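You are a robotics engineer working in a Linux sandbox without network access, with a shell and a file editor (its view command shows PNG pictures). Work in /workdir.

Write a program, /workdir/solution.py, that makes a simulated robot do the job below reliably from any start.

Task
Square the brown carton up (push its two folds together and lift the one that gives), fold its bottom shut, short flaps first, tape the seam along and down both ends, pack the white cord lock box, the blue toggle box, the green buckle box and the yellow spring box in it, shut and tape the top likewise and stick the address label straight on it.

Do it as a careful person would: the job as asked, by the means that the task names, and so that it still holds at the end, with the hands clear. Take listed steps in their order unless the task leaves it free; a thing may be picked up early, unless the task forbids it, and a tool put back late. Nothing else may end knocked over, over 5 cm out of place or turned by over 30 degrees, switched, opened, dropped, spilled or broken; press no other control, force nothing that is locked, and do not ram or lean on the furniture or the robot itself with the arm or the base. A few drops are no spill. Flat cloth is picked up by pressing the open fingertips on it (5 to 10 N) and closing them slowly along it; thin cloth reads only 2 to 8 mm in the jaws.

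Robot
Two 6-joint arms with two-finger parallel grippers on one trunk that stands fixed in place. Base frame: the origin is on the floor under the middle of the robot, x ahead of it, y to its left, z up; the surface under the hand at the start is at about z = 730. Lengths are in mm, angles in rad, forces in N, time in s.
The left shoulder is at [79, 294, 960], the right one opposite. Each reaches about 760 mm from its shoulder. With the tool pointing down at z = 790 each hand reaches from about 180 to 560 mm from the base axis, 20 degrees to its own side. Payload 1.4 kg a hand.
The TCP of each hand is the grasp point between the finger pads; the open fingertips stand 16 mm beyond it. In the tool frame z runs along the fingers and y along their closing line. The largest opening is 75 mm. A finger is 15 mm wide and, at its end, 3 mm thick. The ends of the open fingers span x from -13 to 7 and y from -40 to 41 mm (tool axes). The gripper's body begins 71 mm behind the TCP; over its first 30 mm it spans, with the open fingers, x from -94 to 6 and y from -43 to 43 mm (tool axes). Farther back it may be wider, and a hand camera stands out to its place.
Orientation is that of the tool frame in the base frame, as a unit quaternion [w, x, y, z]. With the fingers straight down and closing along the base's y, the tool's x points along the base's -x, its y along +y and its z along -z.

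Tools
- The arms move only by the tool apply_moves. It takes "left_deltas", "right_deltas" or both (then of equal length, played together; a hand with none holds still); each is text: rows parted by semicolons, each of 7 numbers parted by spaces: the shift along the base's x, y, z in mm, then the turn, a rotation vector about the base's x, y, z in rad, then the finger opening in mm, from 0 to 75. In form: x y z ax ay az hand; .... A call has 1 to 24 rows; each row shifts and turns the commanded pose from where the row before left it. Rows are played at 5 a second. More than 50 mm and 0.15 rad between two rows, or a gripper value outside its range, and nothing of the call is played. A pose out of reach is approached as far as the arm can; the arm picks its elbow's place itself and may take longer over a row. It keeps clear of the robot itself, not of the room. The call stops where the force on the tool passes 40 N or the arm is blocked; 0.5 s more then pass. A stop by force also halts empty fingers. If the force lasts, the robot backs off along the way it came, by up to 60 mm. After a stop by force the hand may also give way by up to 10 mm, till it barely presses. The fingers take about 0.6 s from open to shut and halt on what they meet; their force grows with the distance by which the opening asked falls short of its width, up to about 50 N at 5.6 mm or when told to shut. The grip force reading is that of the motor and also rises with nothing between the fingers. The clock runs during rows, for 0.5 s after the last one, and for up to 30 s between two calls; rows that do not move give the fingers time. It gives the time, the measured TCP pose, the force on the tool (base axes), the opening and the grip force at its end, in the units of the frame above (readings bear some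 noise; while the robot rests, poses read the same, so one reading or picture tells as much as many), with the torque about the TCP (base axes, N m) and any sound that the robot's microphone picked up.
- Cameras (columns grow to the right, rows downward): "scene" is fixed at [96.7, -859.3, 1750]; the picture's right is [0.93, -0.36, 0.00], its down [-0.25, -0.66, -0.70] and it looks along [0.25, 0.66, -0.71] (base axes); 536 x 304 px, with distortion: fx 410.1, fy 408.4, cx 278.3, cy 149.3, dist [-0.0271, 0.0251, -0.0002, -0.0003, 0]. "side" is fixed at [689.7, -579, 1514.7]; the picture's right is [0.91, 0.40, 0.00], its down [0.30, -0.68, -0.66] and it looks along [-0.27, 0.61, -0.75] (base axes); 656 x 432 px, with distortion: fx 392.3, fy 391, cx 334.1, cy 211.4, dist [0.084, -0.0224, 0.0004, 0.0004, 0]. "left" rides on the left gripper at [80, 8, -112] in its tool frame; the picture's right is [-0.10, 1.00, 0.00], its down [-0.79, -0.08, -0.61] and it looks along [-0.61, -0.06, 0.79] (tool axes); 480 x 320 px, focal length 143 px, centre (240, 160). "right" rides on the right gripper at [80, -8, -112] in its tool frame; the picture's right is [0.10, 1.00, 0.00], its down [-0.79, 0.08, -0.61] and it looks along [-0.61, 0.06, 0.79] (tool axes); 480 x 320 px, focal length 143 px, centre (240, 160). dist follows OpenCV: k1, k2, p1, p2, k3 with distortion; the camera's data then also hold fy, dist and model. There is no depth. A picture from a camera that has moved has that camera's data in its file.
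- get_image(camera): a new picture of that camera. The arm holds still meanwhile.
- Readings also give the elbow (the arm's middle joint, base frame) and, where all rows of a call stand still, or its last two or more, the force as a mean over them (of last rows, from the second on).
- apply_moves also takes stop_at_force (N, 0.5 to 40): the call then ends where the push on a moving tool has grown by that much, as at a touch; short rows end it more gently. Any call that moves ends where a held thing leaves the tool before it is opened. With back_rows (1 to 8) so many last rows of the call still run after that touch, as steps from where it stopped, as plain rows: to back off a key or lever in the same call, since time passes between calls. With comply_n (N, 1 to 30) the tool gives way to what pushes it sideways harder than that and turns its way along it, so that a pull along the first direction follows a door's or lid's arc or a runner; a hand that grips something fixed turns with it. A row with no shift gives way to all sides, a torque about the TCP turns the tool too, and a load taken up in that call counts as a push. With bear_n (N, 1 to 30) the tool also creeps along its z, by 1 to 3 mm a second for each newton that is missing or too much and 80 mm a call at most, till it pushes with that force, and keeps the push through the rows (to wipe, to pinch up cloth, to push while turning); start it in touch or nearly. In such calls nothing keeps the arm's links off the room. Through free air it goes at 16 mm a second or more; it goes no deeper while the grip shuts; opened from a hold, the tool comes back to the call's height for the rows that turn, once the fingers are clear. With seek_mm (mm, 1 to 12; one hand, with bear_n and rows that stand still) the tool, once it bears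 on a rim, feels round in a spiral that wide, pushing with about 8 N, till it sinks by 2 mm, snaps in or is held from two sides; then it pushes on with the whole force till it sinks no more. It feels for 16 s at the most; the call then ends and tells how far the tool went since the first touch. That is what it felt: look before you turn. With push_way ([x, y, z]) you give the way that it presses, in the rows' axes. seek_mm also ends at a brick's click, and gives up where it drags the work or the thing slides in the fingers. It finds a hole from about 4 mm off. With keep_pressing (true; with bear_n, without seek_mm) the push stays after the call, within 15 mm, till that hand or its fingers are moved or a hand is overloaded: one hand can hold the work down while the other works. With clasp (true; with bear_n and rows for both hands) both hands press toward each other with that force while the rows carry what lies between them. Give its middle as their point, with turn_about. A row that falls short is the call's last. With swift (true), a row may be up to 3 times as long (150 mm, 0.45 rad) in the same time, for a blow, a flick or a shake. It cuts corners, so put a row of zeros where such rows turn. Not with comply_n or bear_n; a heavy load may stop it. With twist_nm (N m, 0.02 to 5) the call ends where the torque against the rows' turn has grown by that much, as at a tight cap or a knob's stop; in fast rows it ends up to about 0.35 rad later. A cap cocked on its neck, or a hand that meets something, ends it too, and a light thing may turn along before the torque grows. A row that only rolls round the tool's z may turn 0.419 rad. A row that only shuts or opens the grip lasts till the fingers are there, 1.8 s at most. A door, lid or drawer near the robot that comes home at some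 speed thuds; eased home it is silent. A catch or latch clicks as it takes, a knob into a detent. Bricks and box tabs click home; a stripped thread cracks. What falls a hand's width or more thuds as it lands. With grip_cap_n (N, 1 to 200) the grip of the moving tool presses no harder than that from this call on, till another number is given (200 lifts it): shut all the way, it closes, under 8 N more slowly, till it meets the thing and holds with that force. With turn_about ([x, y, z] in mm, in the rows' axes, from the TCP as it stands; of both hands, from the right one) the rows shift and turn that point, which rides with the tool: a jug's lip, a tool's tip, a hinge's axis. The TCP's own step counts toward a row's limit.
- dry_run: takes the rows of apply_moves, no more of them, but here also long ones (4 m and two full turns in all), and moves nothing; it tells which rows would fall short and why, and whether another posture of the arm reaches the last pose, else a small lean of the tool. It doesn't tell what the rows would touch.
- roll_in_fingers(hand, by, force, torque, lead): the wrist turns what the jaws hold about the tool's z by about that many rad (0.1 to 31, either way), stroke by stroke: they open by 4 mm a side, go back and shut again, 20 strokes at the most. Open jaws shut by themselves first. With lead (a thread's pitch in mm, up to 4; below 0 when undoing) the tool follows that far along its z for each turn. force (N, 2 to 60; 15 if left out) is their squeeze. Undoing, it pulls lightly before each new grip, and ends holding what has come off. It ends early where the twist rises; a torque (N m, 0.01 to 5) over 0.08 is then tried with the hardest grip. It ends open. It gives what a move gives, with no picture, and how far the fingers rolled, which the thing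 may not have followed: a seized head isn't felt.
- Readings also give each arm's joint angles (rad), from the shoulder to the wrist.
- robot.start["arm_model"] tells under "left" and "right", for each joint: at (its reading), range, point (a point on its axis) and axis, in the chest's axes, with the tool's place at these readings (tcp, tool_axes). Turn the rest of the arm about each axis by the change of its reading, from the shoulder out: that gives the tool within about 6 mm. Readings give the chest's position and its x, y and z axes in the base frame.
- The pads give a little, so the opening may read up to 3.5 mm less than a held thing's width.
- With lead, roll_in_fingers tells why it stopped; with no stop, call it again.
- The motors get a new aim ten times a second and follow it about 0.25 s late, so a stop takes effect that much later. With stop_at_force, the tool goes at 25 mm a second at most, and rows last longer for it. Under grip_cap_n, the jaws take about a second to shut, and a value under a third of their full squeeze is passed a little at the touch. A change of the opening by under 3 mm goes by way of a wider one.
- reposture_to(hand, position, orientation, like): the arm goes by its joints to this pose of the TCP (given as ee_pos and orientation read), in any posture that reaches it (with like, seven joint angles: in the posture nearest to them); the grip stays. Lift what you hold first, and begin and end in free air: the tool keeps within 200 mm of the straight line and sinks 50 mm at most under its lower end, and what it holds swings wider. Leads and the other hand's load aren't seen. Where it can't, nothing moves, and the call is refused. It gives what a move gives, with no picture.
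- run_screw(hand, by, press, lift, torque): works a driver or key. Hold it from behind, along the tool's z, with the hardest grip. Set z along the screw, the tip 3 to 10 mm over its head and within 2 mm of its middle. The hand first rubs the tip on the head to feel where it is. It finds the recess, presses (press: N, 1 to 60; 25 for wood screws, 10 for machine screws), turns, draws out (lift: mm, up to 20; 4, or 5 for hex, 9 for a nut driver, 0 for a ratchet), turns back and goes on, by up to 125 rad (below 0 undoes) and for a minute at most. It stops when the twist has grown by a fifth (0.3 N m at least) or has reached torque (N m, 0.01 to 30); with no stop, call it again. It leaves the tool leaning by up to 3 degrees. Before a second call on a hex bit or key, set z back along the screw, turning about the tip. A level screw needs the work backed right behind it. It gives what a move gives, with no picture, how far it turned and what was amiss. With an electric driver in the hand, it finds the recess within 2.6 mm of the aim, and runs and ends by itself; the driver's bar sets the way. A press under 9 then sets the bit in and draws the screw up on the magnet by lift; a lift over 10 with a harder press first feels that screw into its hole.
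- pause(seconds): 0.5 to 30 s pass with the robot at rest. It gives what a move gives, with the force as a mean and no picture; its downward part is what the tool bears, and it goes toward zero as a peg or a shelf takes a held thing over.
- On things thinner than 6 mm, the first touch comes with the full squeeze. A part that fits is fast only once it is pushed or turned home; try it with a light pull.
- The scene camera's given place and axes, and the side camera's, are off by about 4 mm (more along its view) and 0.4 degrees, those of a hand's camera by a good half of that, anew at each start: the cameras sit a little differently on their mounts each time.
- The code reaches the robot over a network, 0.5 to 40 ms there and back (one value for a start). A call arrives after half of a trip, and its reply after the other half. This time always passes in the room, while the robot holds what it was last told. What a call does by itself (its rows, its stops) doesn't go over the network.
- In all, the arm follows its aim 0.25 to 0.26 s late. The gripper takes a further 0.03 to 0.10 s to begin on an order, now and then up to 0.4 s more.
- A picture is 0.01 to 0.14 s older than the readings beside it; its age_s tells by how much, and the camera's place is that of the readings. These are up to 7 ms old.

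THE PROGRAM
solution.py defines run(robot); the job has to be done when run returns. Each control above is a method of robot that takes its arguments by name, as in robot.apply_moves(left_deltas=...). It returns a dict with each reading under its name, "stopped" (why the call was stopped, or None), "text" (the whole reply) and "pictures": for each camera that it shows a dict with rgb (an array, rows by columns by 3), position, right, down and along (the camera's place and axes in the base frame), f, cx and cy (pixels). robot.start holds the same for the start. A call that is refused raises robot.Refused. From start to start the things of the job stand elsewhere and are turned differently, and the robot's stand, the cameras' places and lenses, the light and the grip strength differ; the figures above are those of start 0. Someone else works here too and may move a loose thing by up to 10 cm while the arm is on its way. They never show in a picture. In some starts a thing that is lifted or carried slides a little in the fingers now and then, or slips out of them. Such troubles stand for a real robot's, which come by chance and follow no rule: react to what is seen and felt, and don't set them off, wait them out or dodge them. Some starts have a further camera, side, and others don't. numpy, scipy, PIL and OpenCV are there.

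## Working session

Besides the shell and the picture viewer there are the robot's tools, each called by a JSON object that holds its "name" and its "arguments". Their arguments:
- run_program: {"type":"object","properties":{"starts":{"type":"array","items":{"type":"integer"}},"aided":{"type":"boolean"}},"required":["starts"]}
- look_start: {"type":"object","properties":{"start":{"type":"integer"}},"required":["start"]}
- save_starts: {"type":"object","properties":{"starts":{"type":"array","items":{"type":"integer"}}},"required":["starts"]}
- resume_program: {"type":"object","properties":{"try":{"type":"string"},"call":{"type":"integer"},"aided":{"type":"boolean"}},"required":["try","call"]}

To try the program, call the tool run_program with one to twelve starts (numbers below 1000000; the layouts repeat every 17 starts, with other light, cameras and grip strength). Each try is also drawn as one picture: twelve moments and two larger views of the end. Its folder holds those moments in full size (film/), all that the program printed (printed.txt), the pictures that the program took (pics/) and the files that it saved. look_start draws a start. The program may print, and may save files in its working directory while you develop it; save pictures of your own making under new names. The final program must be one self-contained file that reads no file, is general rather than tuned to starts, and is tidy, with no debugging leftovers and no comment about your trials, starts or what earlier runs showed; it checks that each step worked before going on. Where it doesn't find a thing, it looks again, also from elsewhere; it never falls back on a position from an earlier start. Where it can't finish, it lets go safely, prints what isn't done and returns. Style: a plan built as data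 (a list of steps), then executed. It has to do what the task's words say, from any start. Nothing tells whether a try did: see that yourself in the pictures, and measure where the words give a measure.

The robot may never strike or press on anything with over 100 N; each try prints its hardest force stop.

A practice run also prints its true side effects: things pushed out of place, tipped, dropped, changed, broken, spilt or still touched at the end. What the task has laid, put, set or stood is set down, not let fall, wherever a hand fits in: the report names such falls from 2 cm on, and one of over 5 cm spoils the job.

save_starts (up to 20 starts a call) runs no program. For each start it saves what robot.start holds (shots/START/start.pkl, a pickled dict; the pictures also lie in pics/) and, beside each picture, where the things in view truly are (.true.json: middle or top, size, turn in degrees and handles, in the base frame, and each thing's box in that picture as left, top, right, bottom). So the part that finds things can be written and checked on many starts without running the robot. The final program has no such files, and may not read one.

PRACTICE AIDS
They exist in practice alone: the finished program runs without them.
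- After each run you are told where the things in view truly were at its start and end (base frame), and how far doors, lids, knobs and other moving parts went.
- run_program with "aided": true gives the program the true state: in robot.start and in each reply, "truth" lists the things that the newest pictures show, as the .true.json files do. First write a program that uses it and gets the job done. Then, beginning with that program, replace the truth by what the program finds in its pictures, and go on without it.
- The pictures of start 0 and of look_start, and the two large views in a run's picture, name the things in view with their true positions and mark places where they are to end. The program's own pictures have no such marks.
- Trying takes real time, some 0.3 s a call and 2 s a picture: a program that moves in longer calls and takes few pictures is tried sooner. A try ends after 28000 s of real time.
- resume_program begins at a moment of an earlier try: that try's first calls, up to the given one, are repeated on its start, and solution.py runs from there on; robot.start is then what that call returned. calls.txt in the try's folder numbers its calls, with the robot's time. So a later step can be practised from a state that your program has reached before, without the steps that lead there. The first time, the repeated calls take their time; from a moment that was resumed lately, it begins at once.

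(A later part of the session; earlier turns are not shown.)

View /workdir/v/m.png

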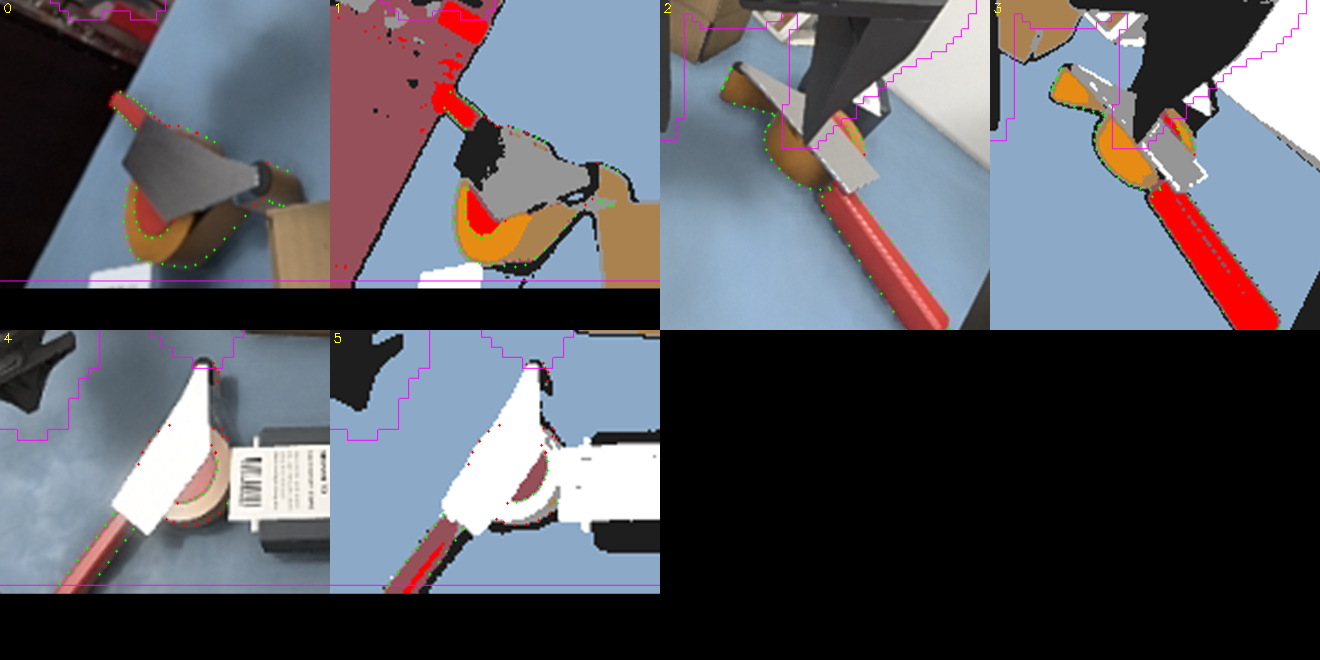

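```bash
cd /workdir && wc -l src/*.py
```

```text
   223 src/a_base.py
   174 src/b_arm.py
   323 src/c_things.py
   286 src/d_motion.py
   235 src/e_vision.py
   436 src/f_holds.py
   304 src/g_sight.py
   604 src/h_steps.py
    71 src/i_plan.py
  2656 total
```

```bash
cd /workdir && cat src/h_steps.py
```

```text
# ---------------------------------------------------------------------------
# The steps of the job
# ---------------------------------------------------------------------------

CREASE_TIME = 14                            # seconds that a fold is held to make it stay
SLIDING = 3                                 # pull that a thing under a fingertip needs
LOOSE = (*BOXES, "gun")

# The hand that takes a loose thing, its opening on the way there, the thing's sizes where it is gripped,
# the squeeze that it bears, and the place (x, y, yaw) where it is least in the way.
Handling = collections.namedtuple("Handling", "hand gap sizes squeeze aside")
HANDLING = {"gun": Handling("right", GUN_GAP, (0, 22, 30), 200, (390, -480, 75)),
            **dict.fromkeys(BOXES, Handling("left", OPEN - 3, 2 * BOX_HALF, 20, (380, 420, 0)))}

# Where the carton is worked on: the hand poses that must be possible there, the ideal
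# place (x, y, yaw) and the yaws that are tried.
Station = collections.namedtuple("Station", "needs ideal yaws")
SQUARING = Station(Planner.squaring_poses, (420, -90, 90), range(60, 121, 10))
FOLDING = Station(functools.partial(Planner.folding_poses, packed=False), (400, -10, 100), range(70, 131, 15))
TAPING = Station(Planner.taping_poses, (430, -60, 124), (116, 124, 132))
HALF_TURNED = Station(functools.partial(Planner.turning_poses, motion=turn("z", -95)), (460, 0, 45), (40, 45, 52))
TURNED = Station(Planner.taping_poses, (440, -45, -52), (-44, -52, -60))
TUMBLING = Station(functools.partial(Planner.turning_poses, motion=turn("x", 90)), (425, -20, 90), (80, 90, 100))
FILLING = Station(Planner.filling_poses, (405, 60, 100), range(70, 121, 10))
CLOSING = FILLING._replace(needs=functools.partial(Planner.folding_poses, packed=True))
ASIDE = Station(lambda *_: (), (440, 150, 105), (75, 90, 105, 120, 135))
LABELLING = Station(Planner.labelling_poses, (450, 0, 90), range(60, 131, 10))


class Job(Watcher):
    def begin_step(self):
        self.whim, self.shunned = 0, []

    def think_again(self, trouble):
        """After a failed try: choose other poses and, at last or if room was lacking, another place for the carton."""
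        self.whim += 4
        if "carton" in self.things and (isinstance(trouble, (NoRoom, NoWay)) or self.whim == 12):
            self.shunned.append(self.things["carton"].pose)

    def shuns(self, carton):
        return any(np.less(apart(carton.tidied().pose, pose), (55, 20)).all() for pose in self.shunned)

    def get_ready(self):
        self.survey()
        self.gun_home, self.packed = self.things["gun"], []

    @contextlib.contextmanager
    def without(self, names):
        """Plan as if some things were out of the way."""
        self.ignored = names
        yield
        self.ignored = ()

    def loose(self):
        """The loose things that are on the table, the nearest first."""
        return sorted(set(LOOSE) & set(self.things), key=lambda name: norm(origin(self.things[name].pose)))

    def park(self, hand):
        """Take a hand out of the way, to its own side."""
        x, y, z, lean = combinations((230, 280, 340), (260, 320, 380), (980, 1040, 1120), (20, 40))
        poses = shift(x, -SIGN[hand] * y, z) @ pointing(0, lean)
        choice = self.choose(hand, poses[:, None], OPEN, abs(y - 350) / 20 + abs(x - 280) / 50 + z / 100,
                             held=self.arms[hand].held, beside=self.standing_balls(OTHER[hand]))
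        if choice.merit > 0:
            self.travel(hand, choice.poses[0])

    def reach(self, *choices):
        """Bring hands to the first poses of their choices, one after the other."""
        def hindered(choice):
            poses, room = (choice.poses, 3 * ROOM) if len(choices) == 1 else (choice.poses[0], ROOM)
            return ball_distance(self.sweep(choice.hand, poses, choice.gap, self.arms[choice.hand].held),
                                 self.standing_balls(OTHER[choice.hand])) < room

        if min(choice.merit for choice in choices) <= -6:
            raise NoRoom("no room for the hands")
        order = sorted(choices, key=hindered)
        for attempt in range(3):
            try:
                if attempt or hindered(order[0]):
                    self.park(OTHER[order[0].hand])
                for choice in order:
                    self.travel(choice.hand, choice.poses[0], None if self.arms[choice.hand].held else choice.gap)
                return
            except NoWay:
                order.reverse()
        raise NoWay("no free way for the hands")

    def approach(self, name, *choices):
        """Bring hands to a thing. Gives their poses, adjusted to what is seen from there."""
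        before = self.things[name].pose
        self.reach(*choices)
        after = self.confirm(name).pose
        distance, angle = apart(before, after)
        if distance > 12 or angle > 7:
            raise Trouble(f"the {name} has moved")
        return [after @ inv(before) @ choice.poses for choice in choices]

    def stand_clear(self):
        for hand in HANDS:
            with contextlib.suppress(NoWay):
                self.park(hand)

    def recover(self):
        """After a mishap, get back to empty hands that stand clear, as far as that can be done."""
        self.ignored, self.unknown = (), []
        for remedy in (self.ease_off, self.back_away, self.set_down, self.stand_clear, self.find_shaken):
            with contextlib.suppress(Trouble, self.robot.Refused):
                remedy()

    def ease_off(self):
        self.wait(1)
        for hand, arm in self.arms.items():
            if arm.held and arm.held.name in LOOSE and (hand == self.slipped or self.opening(hand) < 10):
                self.things[arm.held.name] = levelled(arm.held.at(arm.pose() @ arm.held.pose), shaken=True)
                arm.held = None
        self.slipped = None
        self.move({hand: [Aim(arm.pose(), arm.aim.gap)] for hand, arm in self.arms.items()}, SLOW, dwell=1)

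    def back_away(self):
        """Draw the hands back, and lift them till they are free."""
        def hemmed_in(hand):
            balls = self.standing_balls(hand)
            return (block_distance(balls[:, :3], self.screens(HANDS)) - balls[:, 3]).min() < 10

        self.nudge({hand: 25 * Z - 25 * arm.aim.pose[:3, 2] for hand, arm in self.arms.items()}, SLOW)
        for hand in filter(hemmed_in, 4 * HANDS):
            self.nudge({hand: 35 * Z}, SLOW)

    def set_down(self):
        """Put a box or the gun back where it was taken from."""
        for hand, arm in self.arms.items():
            if arm.held and arm.held.name in LOOSE:
                with contextlib.suppress(NoWay):
                    self.park(OTHER[hand])
                self.put(hand, arm.held.rest)

    def find_shaken(self):
        for name in self.loose():
            if self.things[name].shaken:
                self.see(name)

    # -- Loose things --------------------------------------------------------

    def pick(self, name, choice):
        """Take a thing from the table, with the first two poses of a choice."""
        hand, gap, sizes, squeeze, _ = HANDLING[name]
        arm, grip = self.arms[hand], self.approach(name, choice._replace(gap=gap))[0][1]
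        thing = self.things[name]
        self.move({hand: [Aim(grip @ shift(z=-40), gap)]}, 10, dwell=1)
        self.settle(hand)
        self.move({hand: [Aim(grip, gap)]}, 10, dwell=1)
        self.grip(hand, 0, grip_cap_n=squeeze)
        if abs(self.opening(hand) - sizes[abs(grip[:3, 1] @ thing.pose[:3, :3]).argmax()]) > 6:
            self.grip(hand, gap)
            self.things[name] = thing.at(thing.pose, shaken=True)
            raise Trouble(f"the fingers missed the {name}")
        arm.held = self.things.pop(name).at(inv(grip) @ thing.pose, name=name, rest=thing.pose)
        self.nudge({hand: 45 * Z - 25 * arm.aim.pose[:3, 2]}, 10)

    def put(self, hand, pose):
        """Set down what a hand holds."""
        arm = self.arms[hand]
        tool, gap = pose @ inv(arm.held.pose), min(self.opening(hand) + 26, OPEN - 3)
        self.travel(hand, moved(tool, 45 * Z - 15 * tool[:3, 2]))
        self.move({hand: [Aim(moved(tool, 20 * Z)), Aim(tool)]}, SLOW, dwell=1)
        self.things[arm.held.name], arm.held = arm.held.at(pose), None
        self.move({hand: [Aim(tool)]}, dwell=2)
        self.grip(hand, gap)
        self.move({hand: [Aim(tool @ HOVER, gap)]})

    def relocate(self, name, suitable=bool, ideal=None):
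        """Move a box or the gun to a suitable place, near an ideal one or else off to the side.

        If it lies askew, it is set down so that it tips toward upright.
        """
        hand, gap, *_, aside = HANDLING[name]
        for _ in range(2):
            if self.pick_poses(hand, name, lifting_grips(name, self.things[name])[0], gap).merit < 3:
                self.pull_nearer(name)
        thing, ideal = self.things[name], ideal or aside
        grips, cost = lifting_grips(name, thing)
        righted, lean, above = righting(thing, self.random.choice((-1, 1)))

        def released(place):
            return rested(place.at(place.pose @ lean), above)

        def needs(place):
            yield self.pick_poses(hand, name, grips, gap - 14 * (above > 0), cost, [thing, released(place)])

        yaws = ideal[2] + (np.arange(-180, 180, 20) if name == "gun" or above else np.arange(-100, 101, 25))
        goal = self.best_place(filter(suitable, self.free_places(name, righted, ideal, yaws, (300, 540), 10 + above)), needs)
        if goal is None:
            raise NoRoom(f"no place for the {name}")
        self.pick(name, next(needs(goal)))
        self.put(hand, released(goal).pose)
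        self.things[name] = goal
        self.see(name)

    def set_upright(self, name):
        for _ in range(4):
            if not self.see(name).askew():
                return
            self.relocate(name)
        raise Trouble(f"the {name} does not come to lie upright")

    def lay_ready(self, name, poses_for):
        """See to it that a thing lies where it can be taken with certain poses, and give those."""
        self.set_upright(name)
        if poses_for(self.see(name)).merit < 4:
            self.relocate(name, lambda place: poses_for(place).merit > 10)
        return poses_for(self.things[name])

    def make_room(self, names, way, choices):
        """Clear some loose things from where the hands and the carton are going to be."""
        balls = np.vstack([self.sweep(choice.hand, choice.poses, choice.gap) for choice in choices]
                          + [np.pad(moment.points(), ((0, 0), (0, 1))) for moment in way[1:]])

        def room(thing):
            return (block_distance(balls[:, :3], thing.blocks()) - balls[:, 3]).min()

        for name in self.loose():
            if name in names and room(self.things[name]) < ROOM and room(self.see(name)) < ROOM:
                self.relocate(name, lambda place: room(place) > ROOM + 8)

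    # -- Moving the carton ---------------------------------------------------

    def suits(self, station, carton, least):
        """Whether the carton can be worked on where it is."""
        return (min(station.yaws) - 12 < yaw_of(carton.pose) < max(station.yaws) + 12
                and self.footing(carton, ("carton",)) > -8 and not self.shuns(carton)
                and all(choice.merit > least for choice in station.needs(self, carton)))

    def place_carton(self, station):
        """See to it that the carton is at a station."""
        for least in (AMPLE / 2, 1, 0, -3):
            if self.suits(station, self.see("carton"), least):
                return
            self.move_carton(station)
        raise Trouble("the carton does not get to its place")

    def move_carton(self, station, tumble=0):
        """Clear a place for a station and move the carton there, or as far toward it as one hold allows."""
        carton = self.see("carton")
        for name in self.loose():
            with contextlib.suppress(Trouble):
                self.confirm(name)
        flat = carton.skew < -80
        way_to = functools.partial(sliding_way if flat else carton_way, carton)

        def holds(way):
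            return self.sliding_poses(way) if flat else (self.clasp_poses(hand, way) for hand in HANDS)

        def search(station, tumble, least):
            def needs(place):
                yield from station.needs(self, place.tidied())
                way = way_to(place)
                if min(self.footing(moment, ("carton",)) for moment in way[2:-1]) > -12:
                    yield from holds(way)
                else:
                    yield Choice(-100, None, None, None)

            places = self.free_places("carton", carton.at(carton.pose @ turn("x", tumble)), *station[1:],
                                      room=14 if tumble else 4)
            goal = self.best_place(itertools.filterfalse(self.shuns, places), needs, least)
            return goal and (way_to(goal), list(needs(goal)))

        yaw, anywhere = (yaw_of(carton.pose) + station.ideal[2]) / 2, station._replace(needs=ASIDE.needs)
        if tumble:
            makeshifts = (anywhere, tumble, 0), (TUMBLING, 0, 0)
        else:
            halfway = anywhere._replace(ideal=(*station.ideal[:2], yaw), yaws=(yaw - 12, yaw, yaw + 12))
            makeshifts = (station, 0, 0), (halfway, 0, 0)
        for wish in ((station, tumble, AMPLE / 2), *makeshifts):
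            for names in ((), BOXES, LOOSE)[:2 if station is TAPING else 3]:
                with self.without(names):
                    found = search(*wish)
                if found and np.less(apart(found[0][-1].pose, carton.pose), (12, 4)).all():
                    return
                with contextlib.suppress(NoRoom):
                    if found:
                        self.make_room(names, *found)
                        return (self.drag if flat else self.clasp)("carton", found[0], list(holds(found[0])))
        raise Trouble("no place to work on the carton")

    def tumble(self, station, end):
        """Give the carton a quarter turn about its length, toward having a given end up."""
        carton = self.see("carton")
        rises = carton.at(carton.pose @ turn("x", -90)).tidied().upper_end() == end
        self.move_carton(station, -90 if rises else 90)

    def drag(self, name, way, choices):
        """Slide a thing over the table, under shut fingertips or pinched between open ones."""
        poses, gap = dict(zip([choice.hand for choice in choices], self.approach(name, *choices))), choices[0].gap
        push = Z * (0 if gap else -8)
        self.move({hand: [Aim(poses[hand][1], gap), Aim(poses[hand][1], 0, push)] for hand in poses}, SLOW, dwell=3)
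        self.things[name] = way[-1]
        self.move({hand: [Aim(pose, 0, push + SLIDING * unit(origin(pose - before)))
                          for before, pose in zip(poses[hand][1:], poses[hand][2:-1])] for hand in poses}, SLOW)
        self.move({hand: [Aim(self.arms[hand].pose()), Aim(self.arms[hand].pose(), gap)] for hand in poses}, SLOW, dwell=3)
< truncated lines 302-320 >
...y = max(ways, key=lambda way: min(8, hold(way).merit, *(self.footing(moment, (name,)) for moment in way[1:])))
        self.drag(name, way, [hold(way)])
        self.see(name)

    def clasp(self, name, way, choices):
        """Carry the carton between the two hands."""
        carton, poses = way[0], dict(zip(HANDS, self.approach(name, *choices)))
        squeeze = 5 + 1.3 * carton.weight
        paths = {}
        for hand in HANDS:
            bearing = [0] + [carton.weight / 2] * (len(way) - 3) + [0, 0]
            paths[hand] = [Aim(pose, 0, lift * Z - squeeze * wall[:3, 0])
                           for pose, wall, lift in zip(poses[hand][1:], clasped_walls(hand, way), bearing)]
        self.move({hand: [Aim(poses[hand][1])] + paths[hand][:2] for hand in HANDS}, SLOW)
        self.move({hand: paths[hand][2:-2] for hand in HANDS}, 12)
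        self.things["carton"] = way[-1].tidied()
        self.move({hand: [*paths[hand][-2:], Aim(poses[hand][-2]), Aim(poses[hand][-1])] for hand in HANDS}, SLOW)

    # -- Squaring up ---------------------------------------------------------

    def diagonal(self, carton, angle):
        """The direction from the right fold to the left one."""
        return bed_of(carton)[:3, :3] @ unit(-origin(right_fold(angle)))

    def open_carton(self):
        """Push the two folds together and lift the right one."""
        carton = self.see("carton")
        angles = [angle for angle, _ in OPENING]
        left, right = self.approach("carton", self.stop_poses(carton, angles), self.lift_poses(carton))
        carton = self.things["carton"]
        pushes = [push * self.diagonal(carton, angle) for angle, push in OPENING]
        paths = {"left": [Aim(pose, 0, -0.8 * push * vec(1, 1, 0) - 6 * Z) for pose, push in zip(left[1:], pushes)],
                 "right": [Aim(pose, 0, push + min(angle / 6, 3) * Z)
                           for pose, push, angle in zip(right[2:], pushes, angles)]}
        self.set_stop(left, [Aim(pose) for pose in right[:2]])
        for k in range(len(OPENING)):
            self.move({hand: paths[hand][k:k + 1] for hand in HANDS}, SLOW, dwell=2)
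            self.peek("opening")
            gave = self.lag("right") @ carton.pose[:3, 0] < 22
            if not gave:
                break
        self.wait(6)
        self.move({"left": [Aim(left[k + 1], 0, -3 * Z)],
                   "right": [Aim(pose) for pose in right[k + 2:-5 if gave else 1:-1]]}, SLOW)
        self.things["carton"] = carton.opened(25 if gave else 2)
        along = carton.pose[:3, 0]
        self.nudge({"left": 10 * along + 15 * Z, "right": -25 * along}, SLOW)
        self.nudge({"left": 30 * Z, "right": 50 * Z})

    def set_stop(self, poses, right):
        """Stand the left fingers on the table, while the right hand goes through some aims."""
        self.move({"left": [Aim(poses[0]), Aim(moved(poses[1], 20 * Z))], "right": right[:1]}, SLOW, dwell=1)
        self.settle("left")
        self.move({"left": [Aim(poses[1]), Aim(poses[1], 0, -6 * Z)], "right": right[1:]}, SLOW, dwell=1)

    def overbend_carton(self):
        """Take the risen fold well past square, so that it springs back to square."""
        carton = self.see("carton")
        angles = np.linspace(carton.skew + 90, OVERBEND[0], 6)
        left, right = self.approach("carton", self.stop_poses(carton, angles), self.hook_poses(carton, angles))
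        along = carton.pose[:3, 0]
        self.set_stop(left, [Aim(pose, OPEN) for pose in right[:2]])
        self.move({"left": [Aim(pose, 0, -3 * along - 5 * Z) for pose in left[1:]],
                   "right": [Aim(pose, OPEN, 2 * along) for pose in right[2:-len(OVERBEND)]]}, SLOW)
        self.peek("hooked")
        bearing = [Aim(pose, OPEN, -4 * Z, vec(0, OPEN / 2, TIP)) for pose in right[-len(OVERBEND):]]
        self.move({"right": bearing[:1], "left": [Aim(left[-1])]}, SLOW)
        self.nudge({"left": 25 * along + 15 * Z}, SLOW)
        self.things["carton"] = carton.opened(OVERBEND[0])
        self.park("left")
        self.peek("left off")
        self.move({"right": bearing[1:]}, SLOW)
        self.wait(3)
        self.peek("over")
        self.move({"right": [Aim(aim.pose, OPEN) for aim in bearing[-2::-1]]}, SLOW)
        self.nudge({"right": 60 * Z})
        self.things["carton"] = carton.opened(90)

    # -- Folding -------------------------------------------------------------

    def fold_short_flaps(self, packed):
        carton = self.see("carton")
        most = {"left": 180, "right": ON_STACK if packed else 180}
        choices = [self.short_flap_poses(hand, carton, most[hand]) for hand in HANDS]
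        paths = {}
        poses = dict(zip(HANDS, self.approach("carton", *choices)))
        for hand in HANDS:
            angles = np.minimum(SHORT_FOLD, most[hand])
            pushes = np.where(angles < SHORT_FOLD, 8, np.where(angles > 0, SHORT_PUSH, 1))
            paths[hand] = [Aim(pose, 0, -push * carton.flap(OWN_END[hand], angle)[:3, 0])
                           for pose, angle, push in zip(poses[hand], angles, pushes)][1:]
        self.move(paths, 10)
        self.wait(CREASE_TIME)
        self.peek("short held")
        self.move({hand: [Aim(pose) for pose in poses[hand][-2:1:-1]] for hand in HANDS}, 10)
        self.things["carton"] = carton.folded({0: 92, 2: 58 if packed else 92})

    def fold_long_flap(self, side, packed):
        carton = self.see("carton")
        hand, push, hold = self.long_flap_poses(carton, side, packed)
        helper, (push, hold) = OTHER[hand], self.approach("carton", push, hold)
        down, backing = (-15 * Z, 0.4) if packed else (np.zeros(3), 1)
        self.move({hand: [Aim(push[1])], helper: [Aim(hold[1]), Aim(hold[1], 0, down)]}, SLOW)

        def round_crease(pose):
            x, _, z = point_of(inv(carton.flap(side, 0)) @ pose @ inv(AT_TIP)).T
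            return np.arctan2(-x, z)

        def bear(angle, slope):
            k, share = divmod(np.interp(angle, LONG_FOLD, np.linspace(0, len(push) - 1.001, len(push))), 1)
            force = long_push(carton, side, slope, strength)
            self.move({hand: [Aim(blend(*push[int(k):][:2], share), 0, force)],
                       helper: [Aim(hold[1], 0, down - backing * force * vec(1, 1, 0))]}, SLOW, dwell=1)
            pose = moved(self.arms[hand].pose(), self.lag(helper) * vec(1, 1, 0))
            return np.interp(round_crease(pose), round_crease(push), LONG_FOLD)

        carton, strength, angle = self.things["carton"], LONG_PUSH, 0
        for _ in range(12):
            before, angle = angle, bear(angle + 18, angle + 12)
            strength = np.clip(strength + (before + 16 - angle) / 8, LONG_PUSH - 2, LONG_PUSH + 7)
            self.peek("fold %.0f %.1f" % (angle, strength))
            if angle > 80:
                break
        strength += 1
        if bear(90, angle + 8) < 76:
            self.peek("failed")
            raise Trouble("the long flap does not fold")
        self.wait(CREASE_TIME)
        self.peek("long held")
        self.move({helper: [Aim(hold[1]), Aim(hold[0])]}, SLOW)
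        self.move({hand: [Aim(pose) for pose in push[:-6:-1]]}, SLOW)
        self.things["carton"] = carton.folded({0: 90, 2: 90, side: 53})

    # -- Taping --------------------------------------------------------------

    def lay_gun_ready(self):
        return self.lay_ready("gun", lambda place: self.pick_poses("right", "gun", TAPING_GRIP[None], GUN_GAP, 0, [place]))

    def tape(self):
        """Lay a strip up the right end and along the seam, and cut it on the far edge."""
        right = self.arms["right"]
        carton = self.see("carton")
        self.pick("gun", self.lay_gun_ready())
        straddle = self.approach("carton", *self.taping_poses(carton, right.held))[1]
        sprung = self.things["carton"]

        def roll(place, push=(0, 0), off=(0, 0, 0)):
            return Aim(gun_on(carton, *np.add(STROKE[place], off)) @ inv(right.held.pose), 0,
                       push[0] * carton.pose[:3, 0] + push[1] * Z, point_of(right.held.pose, *ROLLER))

        hold = -(HOLD_PUSH + 5 * (not sprung.taped[0].any())) * Z - 2 * sprung.pose[:3, 0]
        self.move({"left": [Aim(moved(straddle[1], 30 * Z), OPEN), Aim(moved(straddle[1], 15 * Z), OPEN, -10 * Z),
                            Aim(straddle[1], OPEN, hold)]}, SLOW, dwell=2)
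        carton = self.confirm("carton", sprung.shut())
        self.things["carton"] = sprung.at(carton.pose)
        if carton.flaps[0].min() < 80 or apart(carton.pose, sprung.pose)[0] > 14:
            raise Trouble("the flaps are not held down")
        self.see_held("right")
        self.move({"right": [roll("before")]}, SLOW, dwell=1)
        self.settle("right")
        self.move({"right": [roll("start")]}, 6)
        self.steer("right", [roll("start", (4.8, 0)), roll("rise", (4.8, 0), (0, -22, 0)), roll("rise", (4.5, 0))])
        self.move({"right": [roll("rise", off=(-3, 0, 0)), roll("rise", off=(-5, 20, 0)),
                             roll("on", off=(-16, 9, 0)), roll("on", off=(0, 8, 0))]}, 6, dwell=1)
        self.settle("right")
        trim = self.steer("right", [roll("on", (0, -3)), roll("on", (0, -6.5)),
                                    roll("tacked", (0, -6.5), (-35, 0, 0)), roll("tacked", (0, -6.5))])
        self.peek("tacked")
        self.move({"left": [Aim(straddle[1], OPEN), Aim(straddle[0], OPEN)]}, SLOW)
        self.park("left")
        self.steer("right", [roll("off", (0, -6.5), (-45 * k, 0, 3 * k)) for k in (2, 1, 0)], trim)
        self.move({"right": [roll("off", (1, -1), (12, 0, -10)), roll("cut", (0, -1), (0, 12, 0)), roll("cut", (0, -2))]}, 6)
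        self.peek("cut")
        self.move({"right": [roll("cut"), roll("cut", off=(10, 70, 10))]}, SLOW)
        self.things["carton"] = carton
        self.put("right", right.held.rest)
        if self.tape_shows():
            self.things["carton"].taped[0, OWN_END["right"]] = True

    # -- Packing -------------------------------------------------------------

    def next_box(self, carton):
        """The first box that can be laid ready for packing, and the poses for that."""
        for name in sorted(set(BOXES) & set(self.things), key=BOXES.index):
            with contextlib.suppress(NoRoom):
                return name, self.lay_ready(name, functools.partial(self.packing_poses, carton, len(self.packed), name))
        raise NoRoom("no box can be taken")

    def pack(self):
        name, choice = self.next_box(self.see("carton"))
        self.pick(name, choice)
        arm = self.arms["left"]
        way = choice.poses[2:] @ arm.held.pose
        self.travel("left", choice.poses[2])
        self.see_held("left")
        distance, angle = apart(way[0] @ inv(arm.held.pose), choice.poses[2])
        if distance > 14 or angle > 12:
            raise Trouble(f"the {name} has slid in the fingers")
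        way, = self.approach("carton", choice._replace(poses=way @ inv(arm.held.pose)))
        self.move({"left": [Aim(pose) for pose in way]}, 10, dwell=1)
        self.peek("in")
        if norm(self.lag("left")) > 14:
            self.move({"left": [Aim(pose) for pose in way[::-1]]}, 10)
            raise Trouble(f"the {name} does not go in")
        box, arm.held = arm.held.at(way[-1] @ arm.held.pose), None
        self.packed.append(name)
        carton = self.things["carton"]
        carton.weight, carton.middle = carton.weight + 0.8, np.mean(SLOTS[:len(self.packed)], 0)[0] * X
        self.grip("left", BOX_GAP)
        self.move({"left": [Aim(pose, BOX_GAP) for pose in way[-2::-1]]})
        self.peek("packed", name, self.track(name, box, self.views_of(box)), self.views_of(box))

    # -- The label -----------------------------------------------------------

    def take_label(self, hold):
        hand, arm = hold.hand, self.arms[hold.hand]
        poses, = self.approach("label", hold._replace(gap=LABEL_GAP))
        self.move({hand: [Aim(pose, LABEL_GAP) for pose in poses[:2]]}, SLOW, dwell=1)
        self.settle(hand)
        self.grip(hand, 0)
        label = self.things.pop("label")
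        arm.held = label.at(inv(poses[1]) @ label.pose, name="label")
        self.move({hand: [Aim(poses[2])]}, 5)

    def stick_label(self):
        carton = self.see("carton")
        if "label" in self.things:
            self.see("label")
            self.label_hold = self.label_poses(carton), carton.pose
            self.take_label(self.label_hold[0][0])
        (hold, press, goal), planned = self.label_hold
        hand, helper, arm = hold.hand, press.hand, self.arms[hold.hand]
        over, on, off = self.approach("carton", hold._replace(poses=carton.pose @ inv(planned) @ hold.poses[3:]))[0]
        self.move({hand: [Aim(on), Aim(on, 0, -1.5 * Z)]}, 6)
        label, pressing = arm.held.at(self.things["carton"].pose @ goal), on @ inv(hold.poses[4]) @ press.poses
        along = label.pose[:3, 0]

        def dab(place):
            pose = moved(pressing[1], (place - 5) * along)
            return [Aim(moved(pose, 25 * Z)), Aim(pose), Aim(pose, 0, -11 * Z)]

        self.travel(helper, moved(pressing[0], LABEL_THIRD * along), 0)
        self.peek("laid", "label", self.track("label", label, self.views_of(label)), self.views_of(label))
        self.move({helper: dab(LABEL_THIRD)}, SLOW, dwell=3)
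        self.move({helper: dab(LABEL_THIRD)[::-1] + dab(5)}, SLOW, dwell=3)
        arm.held = None
        self.move({hand: [Aim(moved(on, 6 * Z), 12)]}, dwell=3)
        self.move({hand: [Aim(off, 12)]}, 4)
        self.nudge({hand: 20 * Z - 50 * along})
        self.move({helper: dab(5)[::-1] + dab(-LABEL_THIRD)}, SLOW, dwell=3)
        self.move({helper: dab(-LABEL_THIRD)[::-1]}, SLOW)
        self.things["stuck label"] = label.at(moved(label.pose, -2.5 * Z))

    def return_gun(self):
        """Lay the gun where it was found, or as near to that as can be."""
        home = self.gun_home.pose
        self.set_upright("gun")
        if apart(self.see("gun").pose, home)[0] > 20:
            self.relocate("gun", ideal=(*origin(home)[:2], yaw_of(home)))

    # -- Checks --------------------------------------------------------------

    def is_open(self, angle):
        return self.see("carton").skew + 90 > angle

    def stands(self, *ends):
        return self.see("carton").upper_end() in ends

    def is_folded(self, *sides):
        return self.see("carton").flaps[0, sides].min() > 35

    def has_strips(self, count):
        return self.things["carton"].taped[0].sum() >= count

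    def is_turned(self):
        return self.see("carton").taped[0, OWN_END["left"]]

    def is_packed(self, count):
        return len(self.packed) >= count

    def is_labelled(self):
        if "stuck label" not in self.things:
            return False
        place = inv(self.see("carton").pose) @ self.see("stuck label").pose
        return abs(wrap(yaw_of(place), 180)) < 6 and (abs(origin(place)[:2]) < (50, 40)).all()
```

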